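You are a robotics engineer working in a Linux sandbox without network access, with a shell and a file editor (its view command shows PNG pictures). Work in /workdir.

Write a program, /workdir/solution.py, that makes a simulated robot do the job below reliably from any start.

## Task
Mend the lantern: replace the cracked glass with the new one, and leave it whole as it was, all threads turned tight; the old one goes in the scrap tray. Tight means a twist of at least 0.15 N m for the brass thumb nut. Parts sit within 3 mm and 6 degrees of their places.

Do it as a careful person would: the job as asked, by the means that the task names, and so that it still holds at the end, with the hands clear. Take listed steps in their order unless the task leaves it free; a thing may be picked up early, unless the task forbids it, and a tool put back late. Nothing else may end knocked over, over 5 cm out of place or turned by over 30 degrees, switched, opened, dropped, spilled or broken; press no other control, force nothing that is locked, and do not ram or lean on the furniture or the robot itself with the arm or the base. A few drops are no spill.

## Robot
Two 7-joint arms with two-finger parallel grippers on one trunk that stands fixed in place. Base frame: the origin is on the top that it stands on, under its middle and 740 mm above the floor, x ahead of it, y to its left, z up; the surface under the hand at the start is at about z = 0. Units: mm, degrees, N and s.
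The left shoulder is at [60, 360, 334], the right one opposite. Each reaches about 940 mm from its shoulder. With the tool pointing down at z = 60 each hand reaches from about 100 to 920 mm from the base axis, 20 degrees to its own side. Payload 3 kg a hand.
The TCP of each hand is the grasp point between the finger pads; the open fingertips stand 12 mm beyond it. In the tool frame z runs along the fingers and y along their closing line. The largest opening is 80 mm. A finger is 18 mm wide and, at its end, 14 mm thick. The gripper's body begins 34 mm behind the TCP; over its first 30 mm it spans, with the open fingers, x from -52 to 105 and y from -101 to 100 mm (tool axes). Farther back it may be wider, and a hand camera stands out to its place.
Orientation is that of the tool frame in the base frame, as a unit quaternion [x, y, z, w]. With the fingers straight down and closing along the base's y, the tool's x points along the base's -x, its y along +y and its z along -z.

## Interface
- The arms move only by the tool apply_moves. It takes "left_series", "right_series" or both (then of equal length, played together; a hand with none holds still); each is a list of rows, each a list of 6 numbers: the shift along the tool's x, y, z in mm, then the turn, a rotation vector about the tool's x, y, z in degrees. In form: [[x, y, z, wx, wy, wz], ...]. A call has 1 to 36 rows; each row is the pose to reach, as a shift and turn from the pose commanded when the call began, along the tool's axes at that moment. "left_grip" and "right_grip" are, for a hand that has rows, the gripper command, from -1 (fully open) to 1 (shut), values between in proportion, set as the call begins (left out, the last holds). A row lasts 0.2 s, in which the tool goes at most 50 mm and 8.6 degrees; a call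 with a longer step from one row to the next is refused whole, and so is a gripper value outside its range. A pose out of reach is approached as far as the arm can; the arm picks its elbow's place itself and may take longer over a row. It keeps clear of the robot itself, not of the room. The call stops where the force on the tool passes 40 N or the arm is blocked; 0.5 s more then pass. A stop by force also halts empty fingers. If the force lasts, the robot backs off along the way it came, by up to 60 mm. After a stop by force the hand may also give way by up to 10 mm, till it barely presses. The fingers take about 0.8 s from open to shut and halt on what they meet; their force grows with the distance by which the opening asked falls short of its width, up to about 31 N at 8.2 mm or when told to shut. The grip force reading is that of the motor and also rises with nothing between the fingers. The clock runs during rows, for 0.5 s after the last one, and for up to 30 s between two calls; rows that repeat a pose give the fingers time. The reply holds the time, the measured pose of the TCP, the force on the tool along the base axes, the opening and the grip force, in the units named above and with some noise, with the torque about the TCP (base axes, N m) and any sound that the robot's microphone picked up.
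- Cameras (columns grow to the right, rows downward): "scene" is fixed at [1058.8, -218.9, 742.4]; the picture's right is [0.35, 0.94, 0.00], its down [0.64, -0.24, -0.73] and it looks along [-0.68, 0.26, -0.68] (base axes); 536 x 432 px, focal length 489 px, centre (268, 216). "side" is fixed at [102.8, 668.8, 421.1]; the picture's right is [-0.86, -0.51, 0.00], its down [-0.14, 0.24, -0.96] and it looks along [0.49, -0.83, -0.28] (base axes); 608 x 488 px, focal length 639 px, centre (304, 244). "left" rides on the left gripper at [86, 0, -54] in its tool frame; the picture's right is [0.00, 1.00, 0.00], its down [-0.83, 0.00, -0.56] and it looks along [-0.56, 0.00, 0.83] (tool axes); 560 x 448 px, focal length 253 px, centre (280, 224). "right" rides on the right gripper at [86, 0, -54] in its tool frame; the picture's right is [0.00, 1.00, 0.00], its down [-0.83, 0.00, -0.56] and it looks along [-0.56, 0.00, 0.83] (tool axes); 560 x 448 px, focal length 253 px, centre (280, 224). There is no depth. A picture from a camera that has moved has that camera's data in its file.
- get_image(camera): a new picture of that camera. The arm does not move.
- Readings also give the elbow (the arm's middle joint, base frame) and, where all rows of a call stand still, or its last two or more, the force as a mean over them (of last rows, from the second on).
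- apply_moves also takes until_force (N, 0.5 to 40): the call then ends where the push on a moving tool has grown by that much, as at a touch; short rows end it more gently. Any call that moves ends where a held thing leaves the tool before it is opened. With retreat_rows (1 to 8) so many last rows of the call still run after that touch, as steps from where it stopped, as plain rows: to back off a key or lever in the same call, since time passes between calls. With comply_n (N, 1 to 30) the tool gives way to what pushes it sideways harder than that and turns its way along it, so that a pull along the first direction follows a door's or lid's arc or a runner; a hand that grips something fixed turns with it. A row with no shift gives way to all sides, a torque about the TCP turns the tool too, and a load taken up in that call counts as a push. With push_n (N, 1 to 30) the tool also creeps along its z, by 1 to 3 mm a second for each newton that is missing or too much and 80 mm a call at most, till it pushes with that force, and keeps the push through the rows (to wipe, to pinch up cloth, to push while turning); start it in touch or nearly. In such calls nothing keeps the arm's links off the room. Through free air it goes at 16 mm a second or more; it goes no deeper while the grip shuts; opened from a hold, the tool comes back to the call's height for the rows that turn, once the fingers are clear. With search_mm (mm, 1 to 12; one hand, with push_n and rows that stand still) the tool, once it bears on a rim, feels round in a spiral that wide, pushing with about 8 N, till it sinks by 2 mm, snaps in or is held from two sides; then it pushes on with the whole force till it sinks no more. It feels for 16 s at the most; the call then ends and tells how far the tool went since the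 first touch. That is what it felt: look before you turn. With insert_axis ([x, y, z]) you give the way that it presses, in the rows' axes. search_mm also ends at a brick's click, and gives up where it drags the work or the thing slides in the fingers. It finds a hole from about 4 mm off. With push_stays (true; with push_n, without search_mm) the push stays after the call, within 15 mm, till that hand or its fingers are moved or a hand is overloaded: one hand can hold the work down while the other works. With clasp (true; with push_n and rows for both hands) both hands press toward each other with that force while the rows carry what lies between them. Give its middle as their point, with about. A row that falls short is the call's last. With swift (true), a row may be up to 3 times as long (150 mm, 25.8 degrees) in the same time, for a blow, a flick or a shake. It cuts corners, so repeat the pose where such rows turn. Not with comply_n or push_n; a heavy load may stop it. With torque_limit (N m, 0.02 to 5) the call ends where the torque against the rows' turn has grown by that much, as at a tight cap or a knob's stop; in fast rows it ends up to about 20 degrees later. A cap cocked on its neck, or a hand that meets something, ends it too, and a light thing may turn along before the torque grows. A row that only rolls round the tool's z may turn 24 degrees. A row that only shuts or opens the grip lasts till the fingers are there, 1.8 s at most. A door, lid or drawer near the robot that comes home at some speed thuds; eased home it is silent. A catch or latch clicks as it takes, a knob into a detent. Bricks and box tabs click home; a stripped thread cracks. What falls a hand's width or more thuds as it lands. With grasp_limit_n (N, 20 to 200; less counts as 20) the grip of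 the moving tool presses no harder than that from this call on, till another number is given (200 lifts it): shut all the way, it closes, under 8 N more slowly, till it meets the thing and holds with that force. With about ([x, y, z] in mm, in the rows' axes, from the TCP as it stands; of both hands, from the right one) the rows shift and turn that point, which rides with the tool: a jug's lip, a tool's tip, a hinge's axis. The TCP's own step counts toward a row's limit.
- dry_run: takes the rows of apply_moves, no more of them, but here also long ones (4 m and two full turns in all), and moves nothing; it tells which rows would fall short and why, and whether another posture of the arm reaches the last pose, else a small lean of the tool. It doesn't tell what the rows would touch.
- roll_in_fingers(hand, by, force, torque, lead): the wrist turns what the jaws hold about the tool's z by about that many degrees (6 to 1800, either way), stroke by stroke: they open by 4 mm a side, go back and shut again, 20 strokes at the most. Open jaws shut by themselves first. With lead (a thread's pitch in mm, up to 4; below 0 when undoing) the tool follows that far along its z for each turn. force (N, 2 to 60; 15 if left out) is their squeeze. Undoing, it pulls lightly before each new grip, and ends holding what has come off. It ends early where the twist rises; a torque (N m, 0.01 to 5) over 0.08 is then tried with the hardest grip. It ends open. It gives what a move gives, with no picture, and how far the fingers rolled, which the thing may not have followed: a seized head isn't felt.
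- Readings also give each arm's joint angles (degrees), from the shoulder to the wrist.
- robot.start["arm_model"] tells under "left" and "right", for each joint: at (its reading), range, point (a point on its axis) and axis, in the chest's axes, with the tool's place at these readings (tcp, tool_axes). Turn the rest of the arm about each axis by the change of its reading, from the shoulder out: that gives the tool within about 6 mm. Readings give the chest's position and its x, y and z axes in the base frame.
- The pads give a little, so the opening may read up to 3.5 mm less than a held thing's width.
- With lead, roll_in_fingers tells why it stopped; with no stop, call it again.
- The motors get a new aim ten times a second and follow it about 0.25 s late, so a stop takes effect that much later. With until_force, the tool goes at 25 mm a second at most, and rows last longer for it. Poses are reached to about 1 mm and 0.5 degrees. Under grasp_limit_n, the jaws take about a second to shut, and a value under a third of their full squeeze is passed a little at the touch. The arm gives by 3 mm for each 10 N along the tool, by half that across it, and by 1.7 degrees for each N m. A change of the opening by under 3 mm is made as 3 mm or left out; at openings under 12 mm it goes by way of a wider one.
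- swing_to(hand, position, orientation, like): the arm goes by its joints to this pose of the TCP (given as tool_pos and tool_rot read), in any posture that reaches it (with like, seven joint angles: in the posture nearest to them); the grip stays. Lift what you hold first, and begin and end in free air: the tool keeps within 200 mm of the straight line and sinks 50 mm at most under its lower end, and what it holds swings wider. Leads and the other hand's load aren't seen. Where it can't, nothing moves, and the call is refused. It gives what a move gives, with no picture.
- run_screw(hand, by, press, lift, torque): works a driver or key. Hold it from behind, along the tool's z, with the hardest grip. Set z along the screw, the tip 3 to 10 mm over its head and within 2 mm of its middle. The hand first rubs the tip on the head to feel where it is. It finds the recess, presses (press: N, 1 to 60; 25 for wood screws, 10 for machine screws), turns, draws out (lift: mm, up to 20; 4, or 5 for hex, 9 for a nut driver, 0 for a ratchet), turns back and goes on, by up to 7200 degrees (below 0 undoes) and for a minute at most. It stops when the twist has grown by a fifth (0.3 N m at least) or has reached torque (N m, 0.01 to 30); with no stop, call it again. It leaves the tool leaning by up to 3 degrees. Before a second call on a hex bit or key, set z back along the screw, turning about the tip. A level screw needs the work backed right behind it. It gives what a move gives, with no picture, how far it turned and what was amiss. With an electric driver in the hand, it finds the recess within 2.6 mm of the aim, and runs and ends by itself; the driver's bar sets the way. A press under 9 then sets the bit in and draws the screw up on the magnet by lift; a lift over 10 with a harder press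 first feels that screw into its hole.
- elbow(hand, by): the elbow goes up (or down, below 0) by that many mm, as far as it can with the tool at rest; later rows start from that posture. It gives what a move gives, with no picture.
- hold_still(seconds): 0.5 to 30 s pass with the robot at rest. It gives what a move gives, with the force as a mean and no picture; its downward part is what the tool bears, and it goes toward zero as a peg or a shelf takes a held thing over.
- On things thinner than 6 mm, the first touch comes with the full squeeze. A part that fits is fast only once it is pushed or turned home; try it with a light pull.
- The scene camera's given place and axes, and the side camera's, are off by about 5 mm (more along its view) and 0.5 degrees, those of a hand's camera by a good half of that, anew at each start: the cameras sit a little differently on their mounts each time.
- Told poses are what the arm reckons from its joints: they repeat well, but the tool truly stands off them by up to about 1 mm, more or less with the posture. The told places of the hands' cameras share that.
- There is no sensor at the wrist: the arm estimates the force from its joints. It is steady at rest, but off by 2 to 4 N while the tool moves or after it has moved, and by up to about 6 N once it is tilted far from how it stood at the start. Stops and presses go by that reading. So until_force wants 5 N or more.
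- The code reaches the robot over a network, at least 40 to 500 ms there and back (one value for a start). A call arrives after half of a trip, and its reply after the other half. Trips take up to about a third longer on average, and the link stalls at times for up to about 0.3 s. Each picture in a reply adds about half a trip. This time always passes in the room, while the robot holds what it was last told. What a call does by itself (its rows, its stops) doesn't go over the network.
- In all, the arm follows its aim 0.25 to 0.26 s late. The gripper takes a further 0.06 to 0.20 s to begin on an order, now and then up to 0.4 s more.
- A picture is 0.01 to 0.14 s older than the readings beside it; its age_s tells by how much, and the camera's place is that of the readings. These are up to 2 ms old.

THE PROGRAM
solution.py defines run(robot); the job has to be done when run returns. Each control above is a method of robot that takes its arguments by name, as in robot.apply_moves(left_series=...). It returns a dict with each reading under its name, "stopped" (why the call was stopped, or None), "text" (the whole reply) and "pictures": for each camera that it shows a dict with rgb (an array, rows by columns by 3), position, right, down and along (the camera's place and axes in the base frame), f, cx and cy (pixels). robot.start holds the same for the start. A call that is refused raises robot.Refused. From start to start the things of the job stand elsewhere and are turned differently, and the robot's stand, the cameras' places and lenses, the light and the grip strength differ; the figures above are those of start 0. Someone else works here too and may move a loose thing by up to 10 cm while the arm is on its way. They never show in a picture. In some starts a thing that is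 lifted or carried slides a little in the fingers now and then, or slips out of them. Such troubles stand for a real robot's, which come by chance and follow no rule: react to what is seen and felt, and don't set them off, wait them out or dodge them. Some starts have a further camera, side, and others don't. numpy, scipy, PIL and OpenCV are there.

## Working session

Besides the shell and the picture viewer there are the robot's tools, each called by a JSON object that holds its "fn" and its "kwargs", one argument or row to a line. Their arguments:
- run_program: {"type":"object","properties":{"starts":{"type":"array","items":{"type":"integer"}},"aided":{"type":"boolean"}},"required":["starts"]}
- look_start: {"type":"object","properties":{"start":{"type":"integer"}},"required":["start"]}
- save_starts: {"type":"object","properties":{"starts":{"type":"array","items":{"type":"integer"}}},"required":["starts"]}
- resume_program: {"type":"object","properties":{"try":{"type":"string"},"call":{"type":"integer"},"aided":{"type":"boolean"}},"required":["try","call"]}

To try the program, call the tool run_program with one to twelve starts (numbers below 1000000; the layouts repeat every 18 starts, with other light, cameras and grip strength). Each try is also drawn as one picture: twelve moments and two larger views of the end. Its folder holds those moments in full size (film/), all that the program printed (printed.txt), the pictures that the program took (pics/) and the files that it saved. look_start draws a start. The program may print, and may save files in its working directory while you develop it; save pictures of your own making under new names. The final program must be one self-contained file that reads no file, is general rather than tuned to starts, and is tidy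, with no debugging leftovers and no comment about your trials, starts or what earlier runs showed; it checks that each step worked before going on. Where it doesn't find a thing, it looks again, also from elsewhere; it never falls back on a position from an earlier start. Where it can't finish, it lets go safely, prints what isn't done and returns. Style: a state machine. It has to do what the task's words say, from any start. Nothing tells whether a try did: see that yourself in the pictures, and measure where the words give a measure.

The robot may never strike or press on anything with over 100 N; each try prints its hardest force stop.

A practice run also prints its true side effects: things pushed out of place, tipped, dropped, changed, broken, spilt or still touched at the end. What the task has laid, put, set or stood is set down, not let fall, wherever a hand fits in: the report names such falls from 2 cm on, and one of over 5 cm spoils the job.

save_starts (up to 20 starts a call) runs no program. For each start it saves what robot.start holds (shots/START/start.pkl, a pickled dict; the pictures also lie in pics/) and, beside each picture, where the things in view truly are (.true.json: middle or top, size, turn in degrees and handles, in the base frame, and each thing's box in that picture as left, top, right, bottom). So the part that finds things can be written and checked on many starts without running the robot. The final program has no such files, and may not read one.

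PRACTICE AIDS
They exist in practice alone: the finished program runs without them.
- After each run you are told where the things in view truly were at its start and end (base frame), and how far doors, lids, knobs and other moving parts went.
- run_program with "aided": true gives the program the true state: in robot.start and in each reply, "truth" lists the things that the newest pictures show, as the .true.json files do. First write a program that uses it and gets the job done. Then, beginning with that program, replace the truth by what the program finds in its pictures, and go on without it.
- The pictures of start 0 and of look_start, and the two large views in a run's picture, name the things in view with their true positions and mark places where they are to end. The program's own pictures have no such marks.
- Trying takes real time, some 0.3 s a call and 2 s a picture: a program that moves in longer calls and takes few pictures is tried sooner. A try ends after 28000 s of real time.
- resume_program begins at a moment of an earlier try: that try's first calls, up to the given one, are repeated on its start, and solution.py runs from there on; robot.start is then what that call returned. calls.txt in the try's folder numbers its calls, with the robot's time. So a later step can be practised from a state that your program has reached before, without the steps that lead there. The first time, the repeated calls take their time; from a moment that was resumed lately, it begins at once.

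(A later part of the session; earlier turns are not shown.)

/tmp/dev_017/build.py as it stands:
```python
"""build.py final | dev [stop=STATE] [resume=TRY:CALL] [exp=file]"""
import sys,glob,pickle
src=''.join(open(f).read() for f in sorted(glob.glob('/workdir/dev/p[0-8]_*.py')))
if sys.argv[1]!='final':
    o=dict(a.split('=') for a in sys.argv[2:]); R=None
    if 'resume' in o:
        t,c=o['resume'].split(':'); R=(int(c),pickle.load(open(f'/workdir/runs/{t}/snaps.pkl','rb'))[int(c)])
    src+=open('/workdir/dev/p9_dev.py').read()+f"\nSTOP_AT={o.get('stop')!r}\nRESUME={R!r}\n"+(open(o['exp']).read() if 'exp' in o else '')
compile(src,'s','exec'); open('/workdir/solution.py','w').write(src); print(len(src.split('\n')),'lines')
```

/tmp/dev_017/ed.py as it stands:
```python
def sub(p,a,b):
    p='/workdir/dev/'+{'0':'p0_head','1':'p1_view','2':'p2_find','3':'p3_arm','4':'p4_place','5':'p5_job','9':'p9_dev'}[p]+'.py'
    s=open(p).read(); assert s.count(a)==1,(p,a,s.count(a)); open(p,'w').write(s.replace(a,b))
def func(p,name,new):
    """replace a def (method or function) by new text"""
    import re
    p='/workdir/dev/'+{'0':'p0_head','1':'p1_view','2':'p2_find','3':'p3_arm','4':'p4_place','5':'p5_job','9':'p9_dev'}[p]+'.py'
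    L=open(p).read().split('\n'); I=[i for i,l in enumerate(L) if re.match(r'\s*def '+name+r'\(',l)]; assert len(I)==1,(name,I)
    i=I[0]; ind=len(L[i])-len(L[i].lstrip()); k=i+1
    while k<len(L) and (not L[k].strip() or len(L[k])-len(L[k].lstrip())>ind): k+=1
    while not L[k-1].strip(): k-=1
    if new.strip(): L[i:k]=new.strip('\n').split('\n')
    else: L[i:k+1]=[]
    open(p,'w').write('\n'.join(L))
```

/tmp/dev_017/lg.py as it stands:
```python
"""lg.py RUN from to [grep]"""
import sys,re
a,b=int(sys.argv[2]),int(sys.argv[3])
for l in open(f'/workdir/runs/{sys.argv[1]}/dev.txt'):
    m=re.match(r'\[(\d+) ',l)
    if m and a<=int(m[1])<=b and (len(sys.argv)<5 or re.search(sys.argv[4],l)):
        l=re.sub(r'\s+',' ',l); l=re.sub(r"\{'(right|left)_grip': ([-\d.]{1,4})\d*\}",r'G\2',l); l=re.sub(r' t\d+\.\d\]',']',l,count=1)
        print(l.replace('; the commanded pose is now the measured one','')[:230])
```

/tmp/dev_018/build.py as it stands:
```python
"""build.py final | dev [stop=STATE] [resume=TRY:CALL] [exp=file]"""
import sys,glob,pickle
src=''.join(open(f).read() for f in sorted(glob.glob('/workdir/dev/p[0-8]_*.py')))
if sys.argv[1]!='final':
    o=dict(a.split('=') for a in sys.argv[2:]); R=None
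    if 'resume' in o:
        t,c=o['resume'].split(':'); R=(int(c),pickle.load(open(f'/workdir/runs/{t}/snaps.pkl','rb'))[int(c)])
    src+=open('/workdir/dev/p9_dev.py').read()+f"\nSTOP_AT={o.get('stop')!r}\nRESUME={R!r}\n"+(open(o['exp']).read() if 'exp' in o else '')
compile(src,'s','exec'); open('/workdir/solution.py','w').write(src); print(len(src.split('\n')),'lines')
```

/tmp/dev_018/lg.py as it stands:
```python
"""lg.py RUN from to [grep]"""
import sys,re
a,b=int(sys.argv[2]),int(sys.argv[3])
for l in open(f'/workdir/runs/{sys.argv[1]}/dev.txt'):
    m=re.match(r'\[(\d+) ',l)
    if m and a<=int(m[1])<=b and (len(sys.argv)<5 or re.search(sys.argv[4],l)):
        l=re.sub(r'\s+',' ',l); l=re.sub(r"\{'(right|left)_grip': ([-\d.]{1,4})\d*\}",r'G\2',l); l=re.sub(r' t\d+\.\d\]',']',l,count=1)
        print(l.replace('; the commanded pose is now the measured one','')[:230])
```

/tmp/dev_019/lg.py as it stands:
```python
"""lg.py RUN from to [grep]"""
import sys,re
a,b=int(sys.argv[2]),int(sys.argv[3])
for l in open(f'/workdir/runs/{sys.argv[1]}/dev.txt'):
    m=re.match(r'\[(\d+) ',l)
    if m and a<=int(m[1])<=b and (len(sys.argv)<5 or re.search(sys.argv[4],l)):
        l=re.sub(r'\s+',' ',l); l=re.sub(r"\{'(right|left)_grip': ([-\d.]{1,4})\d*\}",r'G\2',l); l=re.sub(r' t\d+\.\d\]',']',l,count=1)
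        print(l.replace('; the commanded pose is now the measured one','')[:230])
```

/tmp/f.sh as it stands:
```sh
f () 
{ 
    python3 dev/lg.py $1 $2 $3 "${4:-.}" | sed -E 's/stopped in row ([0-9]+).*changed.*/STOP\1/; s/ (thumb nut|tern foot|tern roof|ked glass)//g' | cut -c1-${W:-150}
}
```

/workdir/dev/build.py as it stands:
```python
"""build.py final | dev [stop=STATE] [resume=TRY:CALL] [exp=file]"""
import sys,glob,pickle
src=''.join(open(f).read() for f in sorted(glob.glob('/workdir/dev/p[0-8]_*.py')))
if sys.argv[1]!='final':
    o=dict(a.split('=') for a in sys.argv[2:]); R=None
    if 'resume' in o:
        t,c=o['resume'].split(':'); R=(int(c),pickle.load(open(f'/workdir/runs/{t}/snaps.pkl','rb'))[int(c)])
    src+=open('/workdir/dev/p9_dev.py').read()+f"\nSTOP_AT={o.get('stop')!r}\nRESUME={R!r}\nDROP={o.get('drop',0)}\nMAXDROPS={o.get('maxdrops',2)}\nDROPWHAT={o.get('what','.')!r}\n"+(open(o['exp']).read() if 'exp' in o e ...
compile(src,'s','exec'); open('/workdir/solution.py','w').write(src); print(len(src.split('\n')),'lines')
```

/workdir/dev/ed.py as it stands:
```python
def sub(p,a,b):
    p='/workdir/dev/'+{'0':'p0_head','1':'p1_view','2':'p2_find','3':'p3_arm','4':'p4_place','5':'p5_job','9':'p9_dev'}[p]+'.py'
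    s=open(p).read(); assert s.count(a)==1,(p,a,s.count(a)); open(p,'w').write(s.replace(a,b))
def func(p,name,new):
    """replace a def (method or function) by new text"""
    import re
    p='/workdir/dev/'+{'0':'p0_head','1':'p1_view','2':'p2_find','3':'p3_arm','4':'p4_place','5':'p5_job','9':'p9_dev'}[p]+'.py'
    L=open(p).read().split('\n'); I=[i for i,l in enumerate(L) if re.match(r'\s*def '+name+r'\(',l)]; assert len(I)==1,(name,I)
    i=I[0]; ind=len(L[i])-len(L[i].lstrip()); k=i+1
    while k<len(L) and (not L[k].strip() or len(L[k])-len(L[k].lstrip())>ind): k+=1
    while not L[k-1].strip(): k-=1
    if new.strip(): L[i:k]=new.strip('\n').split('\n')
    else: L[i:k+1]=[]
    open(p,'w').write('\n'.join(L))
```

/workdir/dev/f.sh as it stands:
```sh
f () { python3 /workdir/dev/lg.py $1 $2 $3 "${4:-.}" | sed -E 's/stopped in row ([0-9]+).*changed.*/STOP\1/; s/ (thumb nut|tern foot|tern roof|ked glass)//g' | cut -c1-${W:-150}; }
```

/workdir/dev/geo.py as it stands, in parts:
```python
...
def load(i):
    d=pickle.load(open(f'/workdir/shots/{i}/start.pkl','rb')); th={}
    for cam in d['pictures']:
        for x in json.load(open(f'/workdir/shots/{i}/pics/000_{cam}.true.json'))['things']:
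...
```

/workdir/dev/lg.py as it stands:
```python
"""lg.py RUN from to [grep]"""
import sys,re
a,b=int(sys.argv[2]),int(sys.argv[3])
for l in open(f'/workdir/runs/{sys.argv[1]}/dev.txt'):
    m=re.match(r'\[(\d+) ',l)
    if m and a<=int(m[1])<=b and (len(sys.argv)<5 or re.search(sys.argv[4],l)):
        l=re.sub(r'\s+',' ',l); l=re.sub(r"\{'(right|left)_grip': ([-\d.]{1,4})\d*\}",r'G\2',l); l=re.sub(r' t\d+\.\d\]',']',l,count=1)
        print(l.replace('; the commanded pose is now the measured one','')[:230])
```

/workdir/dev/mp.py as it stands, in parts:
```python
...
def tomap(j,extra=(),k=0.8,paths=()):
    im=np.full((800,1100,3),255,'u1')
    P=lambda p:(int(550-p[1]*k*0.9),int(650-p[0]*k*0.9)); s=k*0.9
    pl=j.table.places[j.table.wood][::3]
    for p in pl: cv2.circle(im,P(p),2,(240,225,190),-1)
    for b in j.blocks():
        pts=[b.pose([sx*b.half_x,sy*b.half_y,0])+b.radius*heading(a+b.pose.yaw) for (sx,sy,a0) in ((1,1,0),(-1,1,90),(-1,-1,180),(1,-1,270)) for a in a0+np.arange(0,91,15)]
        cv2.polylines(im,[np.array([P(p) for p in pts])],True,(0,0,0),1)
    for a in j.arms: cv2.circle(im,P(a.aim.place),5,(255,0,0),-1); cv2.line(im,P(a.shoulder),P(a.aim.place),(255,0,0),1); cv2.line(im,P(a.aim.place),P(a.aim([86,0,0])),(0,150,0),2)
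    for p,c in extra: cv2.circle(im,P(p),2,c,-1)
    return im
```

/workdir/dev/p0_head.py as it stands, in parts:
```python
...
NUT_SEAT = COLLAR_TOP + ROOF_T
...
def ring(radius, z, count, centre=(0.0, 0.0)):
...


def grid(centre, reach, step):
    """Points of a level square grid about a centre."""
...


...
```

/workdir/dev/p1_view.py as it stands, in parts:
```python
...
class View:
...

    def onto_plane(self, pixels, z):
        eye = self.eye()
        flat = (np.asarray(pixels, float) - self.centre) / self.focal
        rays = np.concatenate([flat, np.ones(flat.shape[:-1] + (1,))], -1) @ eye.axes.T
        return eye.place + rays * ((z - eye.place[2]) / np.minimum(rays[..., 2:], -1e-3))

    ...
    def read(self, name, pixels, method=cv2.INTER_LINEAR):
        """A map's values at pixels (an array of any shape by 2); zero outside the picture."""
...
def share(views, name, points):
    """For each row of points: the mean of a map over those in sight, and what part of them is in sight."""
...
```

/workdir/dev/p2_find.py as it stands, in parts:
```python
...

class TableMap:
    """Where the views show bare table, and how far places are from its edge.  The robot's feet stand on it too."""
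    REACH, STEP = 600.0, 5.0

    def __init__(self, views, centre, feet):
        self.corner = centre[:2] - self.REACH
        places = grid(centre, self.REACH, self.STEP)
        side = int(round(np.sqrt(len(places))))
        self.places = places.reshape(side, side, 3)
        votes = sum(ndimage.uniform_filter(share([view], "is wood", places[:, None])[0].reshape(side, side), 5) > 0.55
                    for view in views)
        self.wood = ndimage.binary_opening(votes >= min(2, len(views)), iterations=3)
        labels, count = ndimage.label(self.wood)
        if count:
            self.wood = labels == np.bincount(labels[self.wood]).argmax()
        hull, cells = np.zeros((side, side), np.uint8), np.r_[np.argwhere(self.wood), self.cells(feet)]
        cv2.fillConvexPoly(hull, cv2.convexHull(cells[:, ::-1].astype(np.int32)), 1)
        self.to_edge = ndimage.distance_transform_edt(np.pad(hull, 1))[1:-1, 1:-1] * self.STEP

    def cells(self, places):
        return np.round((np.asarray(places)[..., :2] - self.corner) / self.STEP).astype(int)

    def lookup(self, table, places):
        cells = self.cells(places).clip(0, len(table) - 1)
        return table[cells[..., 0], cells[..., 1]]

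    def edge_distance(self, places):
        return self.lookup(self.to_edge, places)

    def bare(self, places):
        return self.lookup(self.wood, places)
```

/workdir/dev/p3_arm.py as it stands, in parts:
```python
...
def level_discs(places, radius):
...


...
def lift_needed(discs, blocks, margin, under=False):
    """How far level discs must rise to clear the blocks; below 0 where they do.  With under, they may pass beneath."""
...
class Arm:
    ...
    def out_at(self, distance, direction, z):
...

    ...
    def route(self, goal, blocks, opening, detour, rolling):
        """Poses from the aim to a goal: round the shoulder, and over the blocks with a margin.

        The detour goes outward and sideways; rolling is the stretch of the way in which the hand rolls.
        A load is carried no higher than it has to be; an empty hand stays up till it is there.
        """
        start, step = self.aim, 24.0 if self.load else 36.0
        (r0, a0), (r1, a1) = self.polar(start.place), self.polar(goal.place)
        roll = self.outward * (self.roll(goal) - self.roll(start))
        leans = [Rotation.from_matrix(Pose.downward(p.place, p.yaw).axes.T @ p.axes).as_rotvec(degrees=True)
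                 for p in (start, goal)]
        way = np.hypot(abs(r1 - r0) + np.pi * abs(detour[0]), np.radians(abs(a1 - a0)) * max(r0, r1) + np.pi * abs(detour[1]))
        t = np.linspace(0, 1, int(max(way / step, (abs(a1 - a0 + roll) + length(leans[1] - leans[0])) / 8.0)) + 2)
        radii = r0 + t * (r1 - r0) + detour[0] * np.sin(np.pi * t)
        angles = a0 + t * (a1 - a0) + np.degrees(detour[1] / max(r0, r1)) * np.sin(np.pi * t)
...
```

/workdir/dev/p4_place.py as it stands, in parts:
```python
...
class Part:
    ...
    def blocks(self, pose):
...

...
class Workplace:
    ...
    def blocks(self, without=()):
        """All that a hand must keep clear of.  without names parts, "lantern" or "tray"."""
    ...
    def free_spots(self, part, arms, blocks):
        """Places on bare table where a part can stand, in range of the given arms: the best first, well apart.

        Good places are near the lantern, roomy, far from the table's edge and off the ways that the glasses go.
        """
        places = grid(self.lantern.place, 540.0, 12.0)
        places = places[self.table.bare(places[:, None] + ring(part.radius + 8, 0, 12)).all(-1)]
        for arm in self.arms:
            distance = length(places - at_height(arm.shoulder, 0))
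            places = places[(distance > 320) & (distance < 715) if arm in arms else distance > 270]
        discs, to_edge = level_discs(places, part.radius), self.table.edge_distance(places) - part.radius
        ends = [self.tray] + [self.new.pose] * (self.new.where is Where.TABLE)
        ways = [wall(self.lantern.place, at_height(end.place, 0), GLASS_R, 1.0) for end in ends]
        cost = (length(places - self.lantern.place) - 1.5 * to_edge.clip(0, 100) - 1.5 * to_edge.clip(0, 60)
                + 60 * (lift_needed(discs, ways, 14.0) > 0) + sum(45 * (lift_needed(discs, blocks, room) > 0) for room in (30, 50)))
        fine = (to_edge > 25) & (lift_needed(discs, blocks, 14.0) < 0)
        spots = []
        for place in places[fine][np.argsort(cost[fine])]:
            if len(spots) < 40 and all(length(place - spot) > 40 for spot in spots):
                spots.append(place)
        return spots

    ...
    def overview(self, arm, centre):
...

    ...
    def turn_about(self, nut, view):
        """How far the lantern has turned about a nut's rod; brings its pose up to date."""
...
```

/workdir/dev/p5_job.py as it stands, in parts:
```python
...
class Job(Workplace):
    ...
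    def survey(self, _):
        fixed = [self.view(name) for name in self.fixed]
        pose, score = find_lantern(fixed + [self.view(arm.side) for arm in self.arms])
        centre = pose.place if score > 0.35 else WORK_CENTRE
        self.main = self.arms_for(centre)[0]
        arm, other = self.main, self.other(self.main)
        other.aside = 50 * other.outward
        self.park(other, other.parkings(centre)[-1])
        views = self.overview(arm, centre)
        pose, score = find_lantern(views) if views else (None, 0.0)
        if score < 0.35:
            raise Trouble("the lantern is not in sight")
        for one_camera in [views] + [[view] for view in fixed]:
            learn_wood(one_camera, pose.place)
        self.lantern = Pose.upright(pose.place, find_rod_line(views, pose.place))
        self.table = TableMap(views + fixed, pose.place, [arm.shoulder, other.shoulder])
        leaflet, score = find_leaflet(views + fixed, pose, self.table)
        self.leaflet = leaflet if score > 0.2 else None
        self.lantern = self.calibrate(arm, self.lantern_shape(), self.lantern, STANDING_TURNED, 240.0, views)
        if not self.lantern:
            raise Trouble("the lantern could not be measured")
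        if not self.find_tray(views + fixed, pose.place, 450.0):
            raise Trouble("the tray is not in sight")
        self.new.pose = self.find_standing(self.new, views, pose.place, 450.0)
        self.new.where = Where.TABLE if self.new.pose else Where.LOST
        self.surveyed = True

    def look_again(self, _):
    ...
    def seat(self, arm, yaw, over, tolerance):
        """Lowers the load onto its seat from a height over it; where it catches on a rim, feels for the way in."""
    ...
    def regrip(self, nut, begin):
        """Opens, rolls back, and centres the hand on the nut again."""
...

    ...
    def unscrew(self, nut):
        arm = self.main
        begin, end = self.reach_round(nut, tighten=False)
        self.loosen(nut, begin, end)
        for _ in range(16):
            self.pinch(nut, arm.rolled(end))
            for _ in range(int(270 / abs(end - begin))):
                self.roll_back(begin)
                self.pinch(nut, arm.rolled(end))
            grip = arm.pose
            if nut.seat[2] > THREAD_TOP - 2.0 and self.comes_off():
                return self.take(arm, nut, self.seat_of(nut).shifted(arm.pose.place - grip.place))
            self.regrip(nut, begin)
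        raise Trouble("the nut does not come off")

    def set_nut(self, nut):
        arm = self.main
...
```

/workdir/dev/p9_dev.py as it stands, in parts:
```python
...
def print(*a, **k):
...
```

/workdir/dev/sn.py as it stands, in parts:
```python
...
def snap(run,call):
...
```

View /workdir/runs/024_start53/film.png

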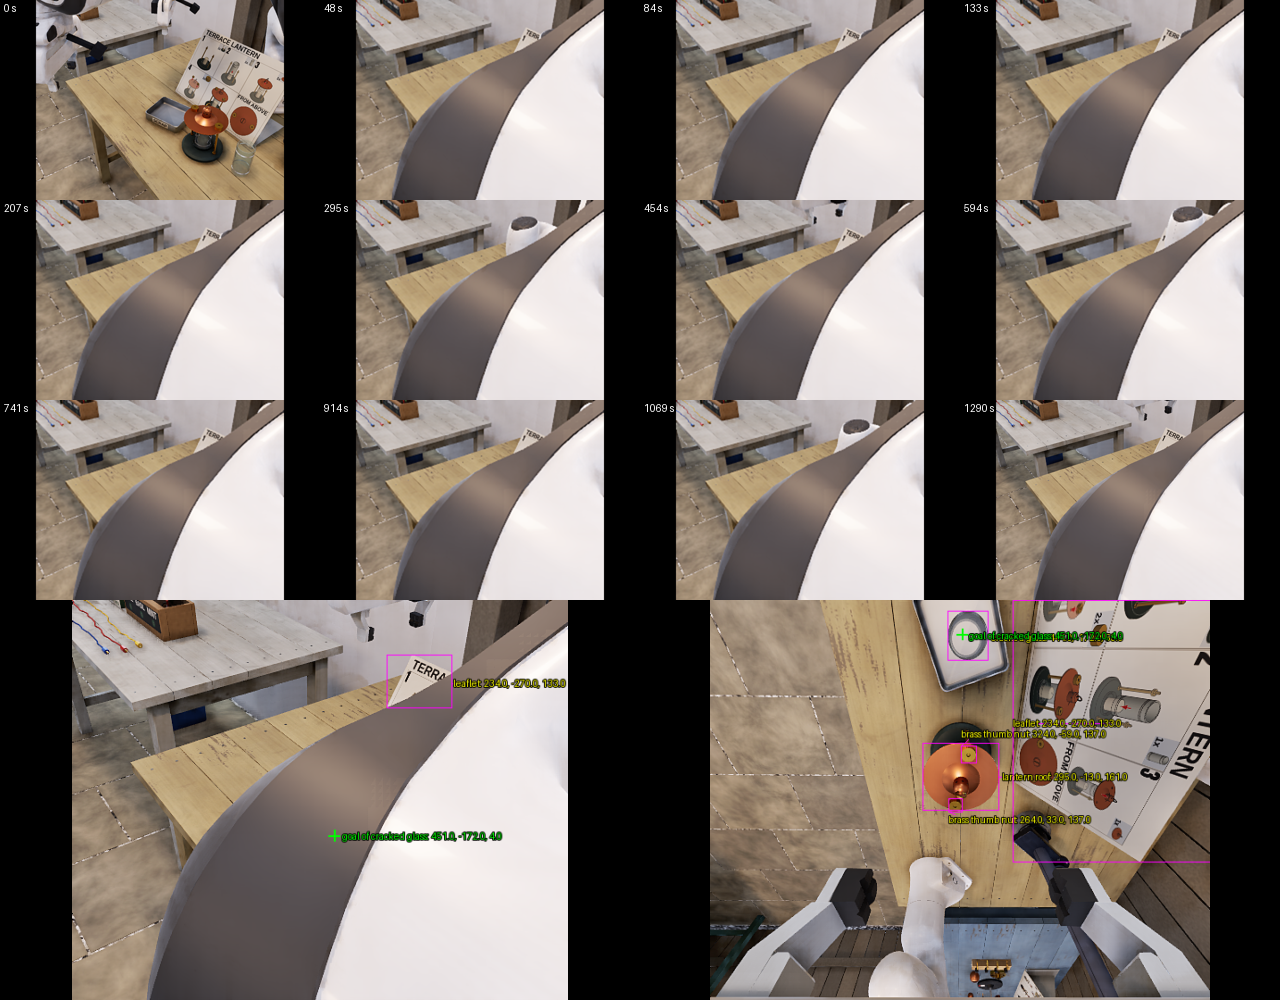

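```bash
cd /workdir/dev; cat > /tmp/e4.py <<'E'
import sys; sys.path.insert(0,'/workdir/dev')
from ed import *
s=open('/workdir/dev/p2_find.py').read(); i=s.index('class TableMap:'); k=s.index('    def cells(self')
s=s[:i]+'''class TableMap:
    """Where two views or more show bare table, and how far places are from its edge.  The robot's feet stand on it too."""
    REACH, STEP = 650.0, 5.0

    def __init__(self, views, centre, feet):
        self.centre, self.corner, self.feet, self.votes = centre, centre[:2] - self.REACH, feet, 0
        self.wood = self.to_edge = None
        self.add(views)

    def add(self, views):
        places = grid(self.centre, self.REACH, self.STEP)
        side = int(round(np.sqrt(len(places))))
        for view in views:
            self.votes += ndimage.uniform_filter(share([view], "is wood", places[:, None])[0].reshape(side, side), 5) > 0.55
        self.wood = ndimage.binary_opening(self.votes >= 2, iterations=3)
        labels, count = ndimage.label(self.wood)
        if count:
            self.wood = labels == np.bincount(labels[self.wood]).argmax()
        hull, cells = np.zeros((side, side), np.uint8), np.r_[np.argwhere(self.wood), self.cells(self.feet)]
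        cv2.fillConvexPoly(hull, cv2.convexHull(cells[:, ::-1].astype(np.int32)), 1)
        self.to_edge = ndimage.distance_transform_edt(np.pad(hull, 1))[1:-1, 1:-1] * self.STEP

'''+s[k:]
open('/workdir/dev/p2_find.py','w').write(s)
func('1','onto_plane','')
sub('5','''        self.surveyed = True
''','''        self.look_for_room(arm)
        self.surveyed = True

    def look_for_room(self, arm):
        """While little bare table is known, looks at the stretch in the arm's range of which least has been seen."""
        for _ in range(2):
            if len(self.free_spots(self.roof, [arm], self.blocks())) < 6:
                places = [arm.out_at(450.0, direction, 0.0) for direction in np.arange(-60.0, 61.0, 15.0)]
                patches = [grid(place, 120.0, 20.0) for place in places]
                unseen = [np.sum((self.table.edge_distance(patch) > 0) & ~self.table.bare(patch)
                                 & (lift_needed(level_discs(patch, 0.0), self.blocks(), 0.0) < 0)) for patch in patches]
                self.table.add(self.overview(arm, places[int(np.argmax(unseen))]))
''')
sub('4','''        places = places[self.table.bare(places[:, None] + ring(part.radius + 8, 0, 12)).all(-1)]
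''','''        places = places[self.table.bare(places[:, None] + ring(part.radius + 8, 0, 12)).all(-1) & (places[:, 0] > 60)]
''')
sub('3','24.0 if self.load else 36.0','15.0 if self.load else 36.0')
sub('5','''            self.regrip(nut, begin)
            if twist is not None and twist >= self.TIGHT_TWIST and nut.seat[2] < NUT_SEAT + 1.0:
                nut.seat[2], nut.tight = NUT_SEAT, True
''','''            firm = twist is not None and twist >= self.TIGHT_TWIST
            if not firm or nut.seat[2] >= NUT_SEAT + 1.0:
                self.regrip(nut, begin)
            if firm and nut.seat[2] < NUT_SEAT + 1.0:
                nut.seat[2], nut.tight = NUT_SEAT, True
                self.turn_about(nut, self.view(arm.side))
''')
E
python3 /tmp/e4.py; sed -i 's/pl=j.table.places\[j.table.wood\]\[::3\]/pl=np.c_[np.argwhere(j.table.wood)*5+j.table.corner][::3]/' mp.py; cat > /tmp/d.py <<'E'
import sys; sys.path.insert(0,'/workdir/dev')
from mp import *
for r in sorted(glob.glob('/workdir/runs/024*')):
    run=r.split('/')[-1]; S=pickle.load(open(r+'/snaps.pkl','rb')); c=sorted(S)[1]; j=snap(run,c); arm=j.main
    places = [arm.out_at(450.0, direction, 0.0) for direction in np.arange(-60.0, 61.0, 15.0)]
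    patches = [grid(place, 120.0, 20.0) for place in places]
    unseen = [int(np.sum((j.table.edge_distance(patch) > 0) & ~j.table.bare(patch) & (lift_needed(level_discs(patch, 0.0), j.blocks(), 0.0) < 0))) for patch in patches]
    print(run,len(j.free_spots(j.roof,[arm],j.blocks())),unseen)
E
python3 /tmp/d.py
```

```text
Traceback (most recent call last):
  File "/tmp/d.py", line 4, in <module>
    run=r.split('/')[-1]; S=pickle.load(open(r+'/snaps.pkl','rb')); c=sorted(S)[1]; j=snap(run,c); arm=j.main
                                        ~~~~^^^^^^^^^^^^^^^^^^^^^
FileNotFoundError: [Errno 2] No such file or directory: '/workdir/runs/024_start36/snaps.pkl'
```

```bash
cd /workdir; for d in runs/024*; do echo $d $(ls $d); done; du -sh runs; sed -i "s#glob.glob('/workdir/runs/024\*')#[os.path.dirname(p) for p in glob.glob('/workdir/runs/02[34]*/snaps.pkl')+glob.glob('/workdir/runs/019*/snaps.pkl')]#; s/^import sys;/import sys,os;/" /tmp/d.py; python3 /tmp/d.py
```

```text
runs/024_start36 calls.txt dev.txt film.png printed.txt solution.py
runs/024_start39 calls.txt dev.txt film.png printed.txt snaps.pkl solution.py
runs/024_start42 calls.txt dev.txt film.png printed.txt snaps.pkl solution.py
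runs/024_start43 calls.txt dev.txt film.png printed.txt snaps.pkl solution.py views.pkl
runs/024_start45 calls.txt dev.txt film.png printed.txt snaps.pkl solution.py
runs/024_start46 calls.txt dev.txt film.png printed.txt snaps.pkl solution.py
runs/024_start48 calls.txt dev.txt film.png printed.txt snaps.pkl solution.py
runs/024_start50 calls.txt dev.txt film.png printed.txt snaps.pkl solution.py
runs/024_start51 calls.txt dev.txt film.png printed.txt snaps.pkl solution.py
runs/024_start52 calls.txt dev.txt film.png printed.txt solution.py
runs/024_start53 calls.txt dev.txt film.png printed.txt solution.py
runs/024_start61 calls.txt dev.txt film.png printed.txt snaps.pkl solution.py views.pkl
2.0G	runs
019_start1 40 [39, 85, 76, 19, 13, 45, 38, 3, 0]
019_start11 39 [26, 52, 66, 40, 10, 23, 56, 30, 1]
019_start3 40 [0, 17, 54, 41, 12, 0, 3, 3, 3]
019_start4 40 [1, 36, 44, 23, 9, 13, 1, 2, 0]
019_start5 40 [0, 8, 29, 32, 10, 42, 45, 14, 1]
019_start7 16 [0, 0, 0, 0, 0, 0, 3, 12, 6]
019_start8 40 [0, 4, 37, 34, 9, 6, 9, 0, 5]
023_start12 40 [3, 52, 43, 22, 0, 7, 23, 12, 1]
023_start14 40 [0, 0, 16, 5, 0, 9, 7, 6, 2]
023_start17 40 [0, 4, 16, 12, 3, 41, 54, 27, 6]
023_start7 24 [0, 0, 0, 0, 0, 0, 6, 24, 10]
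023_start9 40 [82, 95, 51, 0, 8, 10, 6, 1, 0]
024_start39 40 [0, 2, 46, 68, 25, 1, 3, 0, 0]
024_start42 22 [0, 0, 38, 82, 50, 8, 16, 1, 5]
024_start43 0 [0, 0, 0, 0, 0, 0, 2, 22, 40]
024_start45 40 [3, 25, 59, 33, 19, 11, 5, 1, 0]
024_start46 30 [0, 0, 17, 59, 53, 35, 13, 4, 0]
024_start48 37 [0, 0, 22, 51, 32, 16, 25, 12, 1]
024_start50 30 [0, 6, 50, 85, 48, 20, 13, 8, 3]
024_start51 37 [0, 6, 42, 31, 25, 23, 6, 1, 0]
024_start61 1 [39, 0, 0, 0, 0, 20, 106, 127, 67]
```

```bash
cd /workdir; sed -i 's/self.blocks())) < 6:/self.blocks())) < 12:/' dev/p5_job.py; python3 dev/build.py dev drop=0.22 maxdrops=2; python3 dev/lint.py 2>&1 | grep -v "unused local"; rm -rf runs/00* runs/01[0-8]*
```

```text
2074 lines
unknown attrs ['support']
unused attrs []
long lines [687, 716, 1081]
```

{"fn": "run_program", "kwargs": {
  "starts": [79,97,115,133,54,55,56,57,58,59,62,65],
  "aided": true
}}

```text
start 79: the program ran to its end; ended at 205 s after 386 calls; force stops 0; side effects: none; picture: runs/025_start79/film.png
truly, at the start (base frame, mm): glass middle [23.0, 198.0, 55.0], turned -44.0 degrees; lantern roof middle [247.0, 318.0, 161.0], turned -135.0 degrees; brass thumb nut middle [286.0, 357.0, 137.0], turned -135.0 degrees; brass thumb nut middle [209.0, 279.0, 137.0], turned -135.0 degrees; cracked glass middle [247.0, 318.0, 73.0], turned -135.0 degrees; lantern scrap top [337.0, 510.0, 4.0], turned -150.0 degrees; leaflet middle [470.0, 137.0, 133.0], turned -149.0 degrees; scrap tray middle [337.0, 510.0, 18.0], turned -150.0 degrees; lantern foot middle [247.0, 318.0, 71.0], turned -135.0 degrees
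truly, at the end (base frame, mm): glass middle [23.0, 198.0, 55.0], turned -44.0 degrees; lantern roof middle [247.0, 318.0, 161.0], turned -135.0 degrees; brass thumb nut middle [286.0, 357.0, 137.0], turned -135.0 degrees; brass thumb nut middle [209.0, 279.0, 137.0], turned -135.0 degrees; cracked glass middle [247.0, 318.0, 73.0], turned -135.0 degrees; lantern scrap top [337.0, 510.0, 4.0], turned -150.0 degrees; scrap tray middle [337.0, 510.0, 18.0], turned -150.0 degrees
UNSCREW: the right arm finds no way
UNSCREW: the right arm finds no way
UNSCREW: the right arm finds no way
UNSCREW: the right arm finds no way
UNSCREW: the right arm finds no way
UNSCREW: the right arm finds no way
UNSCREW: the right arm finds no way
Not done: the cracked glass is not in its place; the new glass is not in its place; the nut is not tight; the nut is not tight.

start 97: the program ran to its end; ended at 254 s after 379 calls; force stops 0; side effects: none; picture: runs/025_start97/film.png
truly, at the start (base frame, mm): glass middle [23.0, 198.0, 55.0], turned -44.0 degrees; lantern roof middle [247.0, 318.0, 161.0], turned -135.0 degrees; brass thumb nut middle [286.0, 357.0, 137.0], turned -135.0 degrees; brass thumb nut middle [209.0, 279.0, 137.0], turned -135.0 degrees; cracked glass middle [247.0, 318.0, 73.0], turned -135.0 degrees; lantern scrap top [337.0, 510.0, 4.0], turned -150.0 degrees; leaflet middle [470.0, 137.0, 133.0], turned -149.0 degrees; scrap tray middle [337.0, 510.0, 18.0], turned -150.0 degrees; lantern foot middle [247.0, 318.0, 71.0], turned -135.0 degrees
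truly, at the end (base frame, mm): glass middle [23.0, 198.0, 55.0], turned -44.0 degrees; lantern roof middle [247.0, 318.0, 161.0], turned -135.0 degrees; brass thumb nut middle [286.0, 357.0, 137.0], turned -135.0 degrees; brass thumb nut middle [209.0, 279.0, 137.0], turned -135.0 degrees; cracked glass middle [247.0, 318.0, 73.0], turned -135.0 degrees; lantern scrap top [337.0, 510.0, 4.0], turned -150.0 degrees; scrap tray middle [337.0, 510.0, 18.0], turned -150.0 degrees
UNSCREW: the right arm finds no way
UNSCREW: the right arm finds no way
UNSCREW: the right arm finds no way
UNSCREW: the right arm finds no way
UNSCREW: the right arm finds no way
UNSCREW: the right arm finds no way
UNSCREW: the right arm finds no way
Not done: the cracked glass is not in its place; the new glass is not in its place; the nut is not tight; the nut is not tight.

start 115: the program ran to its end; ended at 196 s after 386 calls; force stops 0; side effects: none; picture: runs/025_start115/film.png
truly, at the start (base frame, mm): glass middle [23.0, 198.0, 55.0], turned -44.0 degrees; lantern roof middle [247.0, 318.0, 161.0], turned -135.0 degrees; brass thumb nut middle [286.0, 357.0, 137.0], turned -135.0 degrees; brass thumb nut middle [209.0, 279.0, 137.0], turned -135.0 degrees; cracked glass middle [247.0, 318.0, 73.0], turned -135.0 degrees; lantern scrap top [337.0, 510.0, 4.0], turned -150.0 degrees; leaflet middle [470.0, 137.0, 133.0], turned -149.0 degrees; scrap tray middle [337.0, 510.0, 18.0], turned -150.0 degrees; lantern foot middle [247.0, 318.0, 71.0], turned -135.0 degrees
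truly, at the end (base frame, mm): glass middle [23.0, 198.0, 55.0], turned -44.0 degrees; lantern roof middle [247.0, 318.0, 161.0], turned -135.0 degrees; brass thumb nut middle [286.0, 357.0, 137.0], turned -135.0 degrees; brass thumb nut middle [209.0, 279.0, 137.0], turned -135.0 degrees; cracked glass middle [247.0, 318.0, 73.0], turned -135.0 degrees; lantern scrap top [337.0, 510.0, 4.0], turned -150.0 degrees; scrap tray middle [337.0, 510.0, 18.0], turned -150.0 degrees
UNSCREW: the right arm finds no way
UNSCREW: the right arm finds no way
UNSCREW: the right arm finds no way
UNSCREW: the right arm finds no way
UNSCREW: the right arm finds no way
UNSCREW: the right arm finds no way
UNSCREW: the right arm finds no way
Not done: the cracked glass is not in its place; the new glass is not in its place; the nut is not tight; the nut is not tight.

start 133: the program ran to its end; ended at 248 s after 378 calls; force stops 0; side effects: none; picture: runs/025_start133/film.png
truly, at the start (base frame, mm): glass middle [23.0, 198.0, 55.0], turned -44.0 degrees; lantern roof middle [247.0, 318.0, 161.0], turned -135.0 degrees; brass thumb nut middle [286.0, 357.0, 137.0], turned -135.0 degrees; brass thumb nut middle [209.0, 279.0, 137.0], turned -135.0 degrees; cracked glass middle [247.0, 318.0, 73.0], turned -135.0 degrees; lantern scrap top [337.0, 510.0, 4.0], turned -150.0 degrees; leaflet middle [470.0, 137.0, 133.0], turned -149.0 degrees; scrap tray middle [337.0, 510.0, 18.0], turned -150.0 degrees; lantern foot middle [247.0, 318.0, 71.0], turned -135.0 degrees
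truly, at the end (base frame, mm): glass middle [23.0, 198.0, 55.0], turned -44.0 degrees; lantern roof middle [247.0, 318.0, 161.0], turned -135.0 degrees; brass thumb nut middle [286.0, 357.0, 137.0], turned -135.0 degrees; brass thumb nut middle [209.0, 279.0, 137.0], turned -135.0 degrees; cracked glass middle [247.0, 318.0, 73.0], turned -135.0 degrees; lantern scrap top [337.0, 510.0, 4.0], turned -150.0 degrees; scrap tray middle [337.0, 510.0, 18.0], turned -150.0 degrees
UNSCREW: the right arm finds no way
UNSCREW: the right arm finds no way
UNSCREW: the right arm finds no way
UNSCREW: the right arm finds no way
UNSCREW: the right arm finds no way
UNSCREW: the right arm finds no way
UNSCREW: the right arm finds no way
Not done: the cracked glass is not in its place; the new glass is not in its place; the nut is not tight; the nut is not tight.

start 54: the program ran to its end; ended at 1569 s after 879 calls; force stops 0; side effects: none; picture: runs/025_start54/film.png
truly, at the start (base frame, mm): glass middle [233.0, 79.0, 55.0], turned 7.0 degrees; lantern roof middle [389.0, -35.0, 161.0], turned 135.0 degrees; brass thumb nut middle [428.0, -74.0, 137.0], turned 135.0 degrees; brass thumb nut middle [350.0, 4.0, 137.0], turned 135.0 degrees; cracked glass middle [389.0, -35.0, 73.0], turned 135.0 degrees; lantern scrap top [620.0, -150.0, 4.0], turned 154.0 degrees; scrap tray middle [620.0, -150.0, 18.0], turned 154.0 degrees; leaflet middle [225.0, -255.0, 133.0], turned 126.0 degrees; lantern foot middle [389.0, -35.0, 71.0], turned 135.0 degrees
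truly, at the end (base frame, mm): glass middle [390.0, -35.0, 73.0], turned 69.0 degrees; lantern roof middle [390.0, -34.0, 161.0], turned 133.0 degrees; brass thumb nut middle [428.0, -76.0, 137.0], turned -97.0 degrees; brass thumb nut middle [353.0, 5.0, 137.0], turned -128.0 degrees; cracked glass middle [621.0, -152.0, 59.0], turned 119.0 degrees; lantern scrap top [620.0, -150.0, 4.0], turned 154.0 degrees; leaflet middle [225.0, -255.0, 133.0], turned 126.0 degrees
SEAT_ROOF: the roof left the fingers
The lantern is mended, and the cracked glass is in the tray.

start 55: the program ran to its end; ended at 1473 s after 1018 calls; force stops 0; side effects: lantern cracked was dropped, not set down; picture: runs/025_start55/film.png
truly, at the start (base frame, mm): glass middle [400.0, 156.0, 55.0], turned -89.0 degrees; lantern roof middle [460.0, -35.0, 161.0], turned 135.0 degrees; brass thumb nut middle [498.0, -74.0, 137.0], turned 135.0 degrees; brass thumb nut middle [421.0, 3.0, 137.0], turned 135.0 degrees; cracked glass middle [460.0, -35.0, 73.0], turned 135.0 degrees; lantern scrap top [539.0, -205.0, 4.0], turned 38.0 degrees; lantern foot middle [460.0, -35.0, 71.0], turned 135.0 degrees; scrap tray middle [539.0, -205.0, 18.0], turned 38.0 degrees; leaflet middle [218.0, -174.0, 133.0], turned 136.0 degrees
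truly, at the end (base frame, mm): glass middle [400.0, 156.0, 55.0], turned -89.0 degrees; lantern roof middle [299.0, 57.0, 33.0], turned 152.0 degrees; brass thumb nut middle [588.0, 81.0, 6.0], turned 97.0 degrees; brass thumb nut middle [650.0, -106.0, 6.0], turned 46.0 degrees; cracked glass middle [506.0, -232.0, 32.0], turned -141.0 degrees; lantern scrap top [539.0, -205.0, 4.0], turned 37.0 degrees; lantern foot middle [455.0, -38.0, 71.0], turned 133.0 degrees; scrap tray middle [539.0, -205.0, 18.0], turned 37.0 degrees; leaflet middle [218.0, -174.0, 133.0], turned 136.0 degrees
SCRAP: the cracked glass left the fingers
SEARCH: the cracked glass is not in sight
SEARCH: the right arm did not get there: stopped in row 21 (right hand): the arm was blocked (forearm on something outside); the commanded pose is now the measured one
SEARCH: the cracked glass is not in sight
Not done: the cracked glass is not in its place; the new glass is not in its place; the roof is not in its place; the nut is not tight; the nut is not tight.

start 56: the program ran to its end; ended at 1161 s after 853 calls; force stops 0; side effects: none; picture: runs/025_start56/film.png
truly, at the start (base frame, mm): glass middle [354.0, 132.0, 55.0], turned 0.0 degrees; lantern roof middle [460.0, -35.0, 161.0], turned 135.0 degrees; brass thumb nut middle [499.0, -74.0, 137.0], turned 135.0 degrees; brass thumb nut middle [421.0, 4.0, 137.0], turned 135.0 degrees; cracked glass middle [460.0, -35.0, 73.0], turned 135.0 degrees; lantern scrap top [639.0, -162.0, 4.0], turned 156.0 degrees; scrap tray middle [639.0, -162.0, 18.0], turned 156.0 degrees
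truly, at the end (base frame, mm): glass middle [460.0, -34.0, 73.0], turned -160.0 degrees; lantern roof middle [461.0, -34.0, 161.0], turned 128.0 degrees; brass thumb nut middle [494.0, -77.0, 137.0], turned -11.0 degrees; brass thumb nut middle [426.0, 9.0, 137.0], turned 51.0 degrees; cracked glass middle [646.0, -155.0, 59.0], turned 81.0 degrees; lantern scrap top [639.0, -162.0, 4.0], turned 156.0 degrees
SCRAP: the cracked glass left the fingers
The lantern is mended, and the cracked glass is in the tray.

start 57: the program ran to its end; ended at 1405 s after 918 calls; force stops 0; side effects: none; picture: runs/025_start57/film.png
truly, at the start (base frame, mm): glass middle [506.0, 138.0, 55.0], turned 4.0 degrees; lantern roof middle [495.0, -71.0, 161.0], turned 135.0 degrees; brass thumb nut middle [534.0, -110.0, 137.0], turned 135.0 degrees; brass thumb nut middle [456.0, -32.0, 137.0], turned 135.0 degrees; cracked glass middle [495.0, -71.0, 73.0], turned 135.0 degrees; lantern scrap top [712.0, -217.0, 4.0], turned 155.0 degrees; leaflet middle [279.0, -258.0, 133.0], turned 135.0 degrees; lantern foot middle [495.0, -71.0, 71.0], turned 135.0 degrees; scrap tray middle [712.0, -217.0, 18.0], turned 155.0 degrees
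truly, at the end (base frame, mm): glass middle [494.0, -65.0, 73.0], turned 161.0 degrees; lantern roof middle [495.0, -67.0, 161.0], turned 135.0 degrees; brass thumb nut middle [533.0, -105.0, 137.0], turned -29.0 degrees; brass thumb nut middle [455.0, -27.0, 137.0], turned -46.0 degrees; cracked glass middle [702.0, -210.0, 59.0], turned 24.0 degrees; lantern scrap top [713.0, -218.0, 4.0], turned 155.0 degrees
PUT_ASIDE: the roof left the fingers
SCRAP: the cracked glass left the fingers
The lantern is mended, and the cracked glass is in the tray.

start 58: the program ran to its end; ended at 1379 s after 949 calls; force stops 0; side effects: none; picture: runs/025_start58/film.png
truly, at the start (base frame, mm): glass middle [306.0, 70.0, 55.0], turned 52.0 degrees; lantern roof middle [495.0, -71.0, 161.0], turned 135.0 degrees; brass thumb nut middle [534.0, -110.0, 137.0], turned 135.0 degrees; brass thumb nut middle [456.0, -32.0, 137.0], turned 135.0 degrees; cracked glass middle [495.0, -71.0, 73.0], turned 135.0 degrees; lantern scrap top [680.0, -188.0, 4.0], turned 132.0 degrees; leaflet middle [330.0, -237.0, 133.0], turned 128.0 degrees; scrap tray middle [680.0, -188.0, 18.0], turned 132.0 degrees; lantern foot middle [495.0, -71.0, 71.0], turned 135.0 degrees
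truly, at the end (base frame, mm): glass middle [490.0, -72.0, 73.0], turned 135.0 degrees; lantern roof middle [490.0, -71.0, 161.0], turned -48.0 degrees; brass thumb nut middle [527.0, -112.0, 137.0], turned -17.0 degrees; brass thumb nut middle [452.0, -31.0, 137.0], turned 178.0 degrees; cracked glass middle [679.0, -194.0, 32.0], turned 46.0 degrees; lantern scrap top [680.0, -188.0, 4.0], turned 132.0 degrees; leaflet middle [330.0, -237.0, 133.0], turned 128.0 degrees; lantern foot middle [489.0, -72.0, 71.0], turned 133.0 degrees
PUT_ASIDE: the nut left the fingers
SEAT_ROOF: the roof left the fingers
The lantern is mended, and the cracked glass is in the tray.

start 59: the program ran to its end; ended at 1418 s after 1008 calls; force stops 0; side effects: none; picture: runs/025_start59/film.png
truly, at the start (base frame, mm): glass middle [314.0, 68.0, 55.0], turned 97.0 degrees; lantern roof middle [389.0, -35.0, 161.0], turned 135.0 degrees; brass thumb nut middle [428.0, -74.0, 137.0], turned 135.0 degrees; brass thumb nut middle [350.0, 4.0, 137.0], turned 135.0 degrees; cracked glass middle [389.0, -35.0, 73.0], turned 135.0 degrees; lantern scrap top [508.0, -178.0, 4.0], turned 110.0 degrees; scrap tray middle [508.0, -178.0, 18.0], turned 110.0 degrees
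truly, at the end (base frame, mm): glass middle [386.0, -39.0, 73.0], turned -5.0 degrees; lantern roof middle [387.0, -40.0, 161.0], turned 135.0 degrees; brass thumb nut middle [425.0, -79.0, 137.0], turned -110.0 degrees; brass thumb nut middle [347.0, -1.0, 137.0], turned 54.0 degrees; cracked glass middle [506.0, -183.0, 59.0], turned 23.0 degrees; lantern scrap top [508.0, -178.0, 4.0], turned 110.0 degrees; scrap tray middle [508.0, -178.0, 18.0], turned 110.0 degrees
SEAT_GLASS: the new glass left the fingers
SEAT_GLASS: the new glass left the fingers
The lantern is mended, and the cracked glass is in the tray.

start 62: the program ran to its end; ended at 1510 s after 875 calls; force stops 0; side effects: none; picture: runs/025_start62/film.png
truly, at the start (base frame, mm): glass middle [344.0, 71.0, 55.0], turned 122.0 degrees; lantern roof middle [460.0, -35.0, 161.0], turned 135.0 degrees; brass thumb nut middle [498.0, -74.0, 137.0], turned 135.0 degrees; brass thumb nut middle [421.0, 3.0, 137.0], turned 135.0 degrees; cracked glass middle [460.0, -35.0, 73.0], turned 135.0 degrees; lantern scrap top [659.0, -127.0, 4.0], turned 142.0 degrees; scrap tray middle [659.0, -127.0, 18.0], turned 142.0 degrees; leaflet middle [279.0, -276.0, 133.0], turned 135.0 degrees; lantern foot middle [460.0, -35.0, 71.0], turned 135.0 degrees
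truly, at the end (base frame, mm): glass middle [461.0, -30.0, 73.0], turned -174.0 degrees; lantern roof middle [462.0, -32.0, 161.0], turned 135.0 degrees; brass thumb nut middle [499.0, -71.0, 137.0], turned -4.0 degrees; brass thumb nut middle [422.0, 7.0, 137.0], turned 138.0 degrees; cracked glass middle [661.0, -127.0, 59.0], turned 24.0 degrees; lantern scrap top [659.0, -127.0, 4.0], turned 142.0 degrees
The lantern is mended, and the cracked glass is in the tray.

start 65: the program ran to its end; ended at 1240 s after 903 calls; force stops 0; side effects: none; picture: runs/025_start65/film.png
truly, at the start (base frame, mm): glass middle [106.0, 143.0, 55.0], turned 78.0 degrees; lantern roof middle [389.0, 35.0, 161.0], turned 135.0 degrees; brass thumb nut middle [428.0, -4.0, 137.0], turned 135.0 degrees; brass thumb nut middle [350.0, 74.0, 137.0], turned 135.0 degrees; cracked glass middle [389.0, 35.0, 73.0], turned 135.0 degrees; lantern scrap top [526.0, -98.0, 4.0], turned 106.0 degrees; scrap tray middle [526.0, -98.0, 18.0], turned 106.0 degrees; leaflet middle [261.0, -190.0, 133.0], turned 131.0 degrees; lantern foot middle [389.0, 35.0, 71.0], turned 135.0 degrees
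truly, at the end (base frame, mm): glass middle [384.0, 31.0, 73.0], turned 114.0 degrees; lantern roof middle [385.0, 31.0, 161.0], turned 135.0 degrees; brass thumb nut middle [423.0, -9.0, 137.0], turned -128.0 degrees; brass thumb nut middle [345.0, 69.0, 137.0], turned 177.0 degrees; cracked glass middle [527.0, -96.0, 59.0], turned 115.0 degrees; lantern scrap top [526.0, -98.0, 4.0], turned 106.0 degrees; leaflet middle [261.0, -190.0, 133.0], turned 131.0 degrees; scrap tray middle [526.0, -98.0, 18.0], turned 106.0 degrees; lantern foot middle [384.0, 30.0, 71.0], turned 135.0 degrees
The lantern is mended, and the cracked glass is in the tray.
```

```bash
cd /workdir; . dev/f.sh; W=140; f 025_start79 0 400 '\] +[rl] [0-9]|STATE|PRINT' | sed -E 's/ F\[.*//' | head -40; f 025_start79 0 400 'dry r' | sed -n '100,400p' | awk 'NR%14==0' | head -20; f 025_start55 0 2000 'STATE|PRINT' | sed 's/ dry .*//' | sed -n 9,30p
```

```text
[0] STATE SURVEY None dry 0 real 0 cpu 0 
[5] l 3 [365.1 566.6 380. ] y0.0 tilt0.0
[6] l 0 [336.5 690.1 400.1] y50.1 tilt0.4
[8] r 16 G-1.0 [208.8 194.1 449.9] y74.8 tilt0.2
[67] r 14 G-1.0 [348.5 258.7 450. ] y-205.3 tilt0.2
[70] r 9 [264. 77.8 449.6] y-205.4 tilt0.2
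[71] l 2 [336.5 689.9 400.1] y49.8 tilt0.2
[72] l 0 [542.9 232. 699.6] y-14.9 tilt0.1
[130] r 13 G-1.0 [284.7 234.5 289.5] y-239.9 tilt0.2
[133] r 12 G-1.0 [239.5 312.2 239.5] y74.9 tilt0.2
[136] r 12 G-1.0 [240.4 312.6 240.4] y5.0 tilt0.2
[339] r 12 [156.7 3.3 240.2] y5.2 tilt0.1
[340] l 2 [543.2 232.3 700.3] y-14.8 tilt0.2
[341] l 0 [335.5 689.7 400. ] y49.8 tilt0.1
[343] r 16 G-1.0 [229.5 -65.4 449.8] y59.8 tilt0.3
[346] r 14 G-1.0 [171.9 70.8 450.1] y-20.0 tilt0.0
[349] r 24 G-1.0 [377. -47.4 449.7] y-219.9 tilt0.1
[350] STATE UNSCREW nut dry 322 real 198 cpu 12 
[351] l 2 [336. 689.5 400.1] y49.7 tilt0.1
[352] l 0 [559.4 352.4 699.8] y-0.6 tilt0.1
[353] l 2 [559.4 352.7 699.7] y-0.6 tilt0.2
[354] l 0 [336. 689.9 400.1] y50.0 tilt0.1
[354] PRINT UNSCREW: the right arm finds no way 
[355] r 3 {'until_force': 15.0} [377. -47.6 460. ] y-220.0 tilt0.1
[355] STATE UNSCREW nut dry 322 real 216 cpu 19 
[356] l 2 [336.1 689.4 400.1] y49.9 tilt0.2
[357] l 0 [559.3 352.6 699.6] y-0.6 tilt0.2
[358] l 2 [559.3 352.7 699.6] y-0.5 tilt0.1
[359] l 0 [335.9 689.3 399.9] y49.8 tilt0.1
[359] PRINT UNSCREW: the right arm finds no way 
[360] r 3 {'until_force': 15.0} [376.8 -47.5 469.7] y-220.0 tilt0.1
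[360] STATE UNSCREW nut dry 322 real 239 cpu 27 
[361] l 2 [336.3 689.2 400. ] y49.7 tilt0.1
[362] l 0 [560.2 352.5 700.3] y-0.9 tilt0.3
[363] l 2 [560.2 353. 700.2] y-0.8 tilt0.2
[364] l 0 [336. 689.4 400. ] y50.1 tilt0.3
[364] PRINT UNSCREW: the right arm finds no way 
[365] r 3 {'until_force': 15.0} [376.6 -47.5 480.1] y-220.0 tilt0.1
[365] STATE UNSCREW nut dry 322 real 265 cpu 35 
[366] l 2 [336.3 689.3 399.8] y50.1 tilt0.2
[138] dry r 1/22 at [240. 312. 324.] y5 roll70 to [230. -65. 450.] y60 the other arm 
[152] dry r 1/25 at [240. 312. 324.] y5 roll70 to [187. -39. 450.] y35 the other arm 
[166] dry r 1/26 at [240. 312. 330.] y5 roll70 to [230. -65. 420.] y60 the other arm 
[180] dry r 1/31 at [240. 312. 330.] y5 roll70 to [ 322. -143. 420.] y85 the other arm 
[194] dry r 1/18 at [240. 312. 320.] y5 roll70 to [285. 30. 400.] y35 the other arm 
[208] dry r 1/31 at [240. 312. 320.] y5 roll70 to [285. 30. 400.] y85 the other arm 
[222] dry r 1/19 at [240. 312. 324.] y5 roll70 to [165. 19. 450.] y5 the other arm 
[236] dry r 1/25 at [240. 312. 330.] y5 roll70 to [ 66. 11. 420.] y5 the other arm 
[250] dry r 1/18 at [240. 312. 320.] y5 roll70 to [285. 30. 400.] y-45 the other arm 
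[264] dry r 1/24 at [240. 312. 320.] y5 roll70 to [285. 30. 400.] y5 the other arm 
[278] dry r 1/36 at [240. 312. 324.] y5 roll70 to [336. -79. 450.] y115 the other arm 
[292] dry r 1/30 at [240. 312. 330.] y5 roll70 to [ 453. -112. 420.] y140 the other arm 
[306] dry r 1/30 at [240. 312. 330.] y5 roll70 to [497. -27. 420.] y165 the other arm 
[320] dry r 1/36 at [240. 312. 320.] y5 roll70 to [285. 30. 400.] y140 the other arm 
[334] dry r 1/36 at [240. 312. 320.] y5 roll70 to [285. 30. 400.] y165 the other arm 
[333] STATE SCRAP cracked glass
[337] PRINT INJECTED DROP cracked glass [516.7, -147.4, 232.1] 
[338] PRINT SCRAP: the cracked glass left the fingers 
[340] STATE SEARCH cracked glass
[614] PRINT SEARCH: the cracked glass is not in sight 
[615] STATE SEARCH cracked glass
[761] PRINT SEARCH: the right arm did not get there: stopped in row 21 (right hand): the arm was blocked (forearm on something outside) 
[762] STATE SEARCH cracked glass
[1016] PRINT SEARCH: the cracked glass is not in sight 
[1017] STATE SEARCH cracked glass
[1018] PRINT Not done: the cracked glass is not in its place; the new glass is not in its place; the roof is not in its place; the nut is no
```

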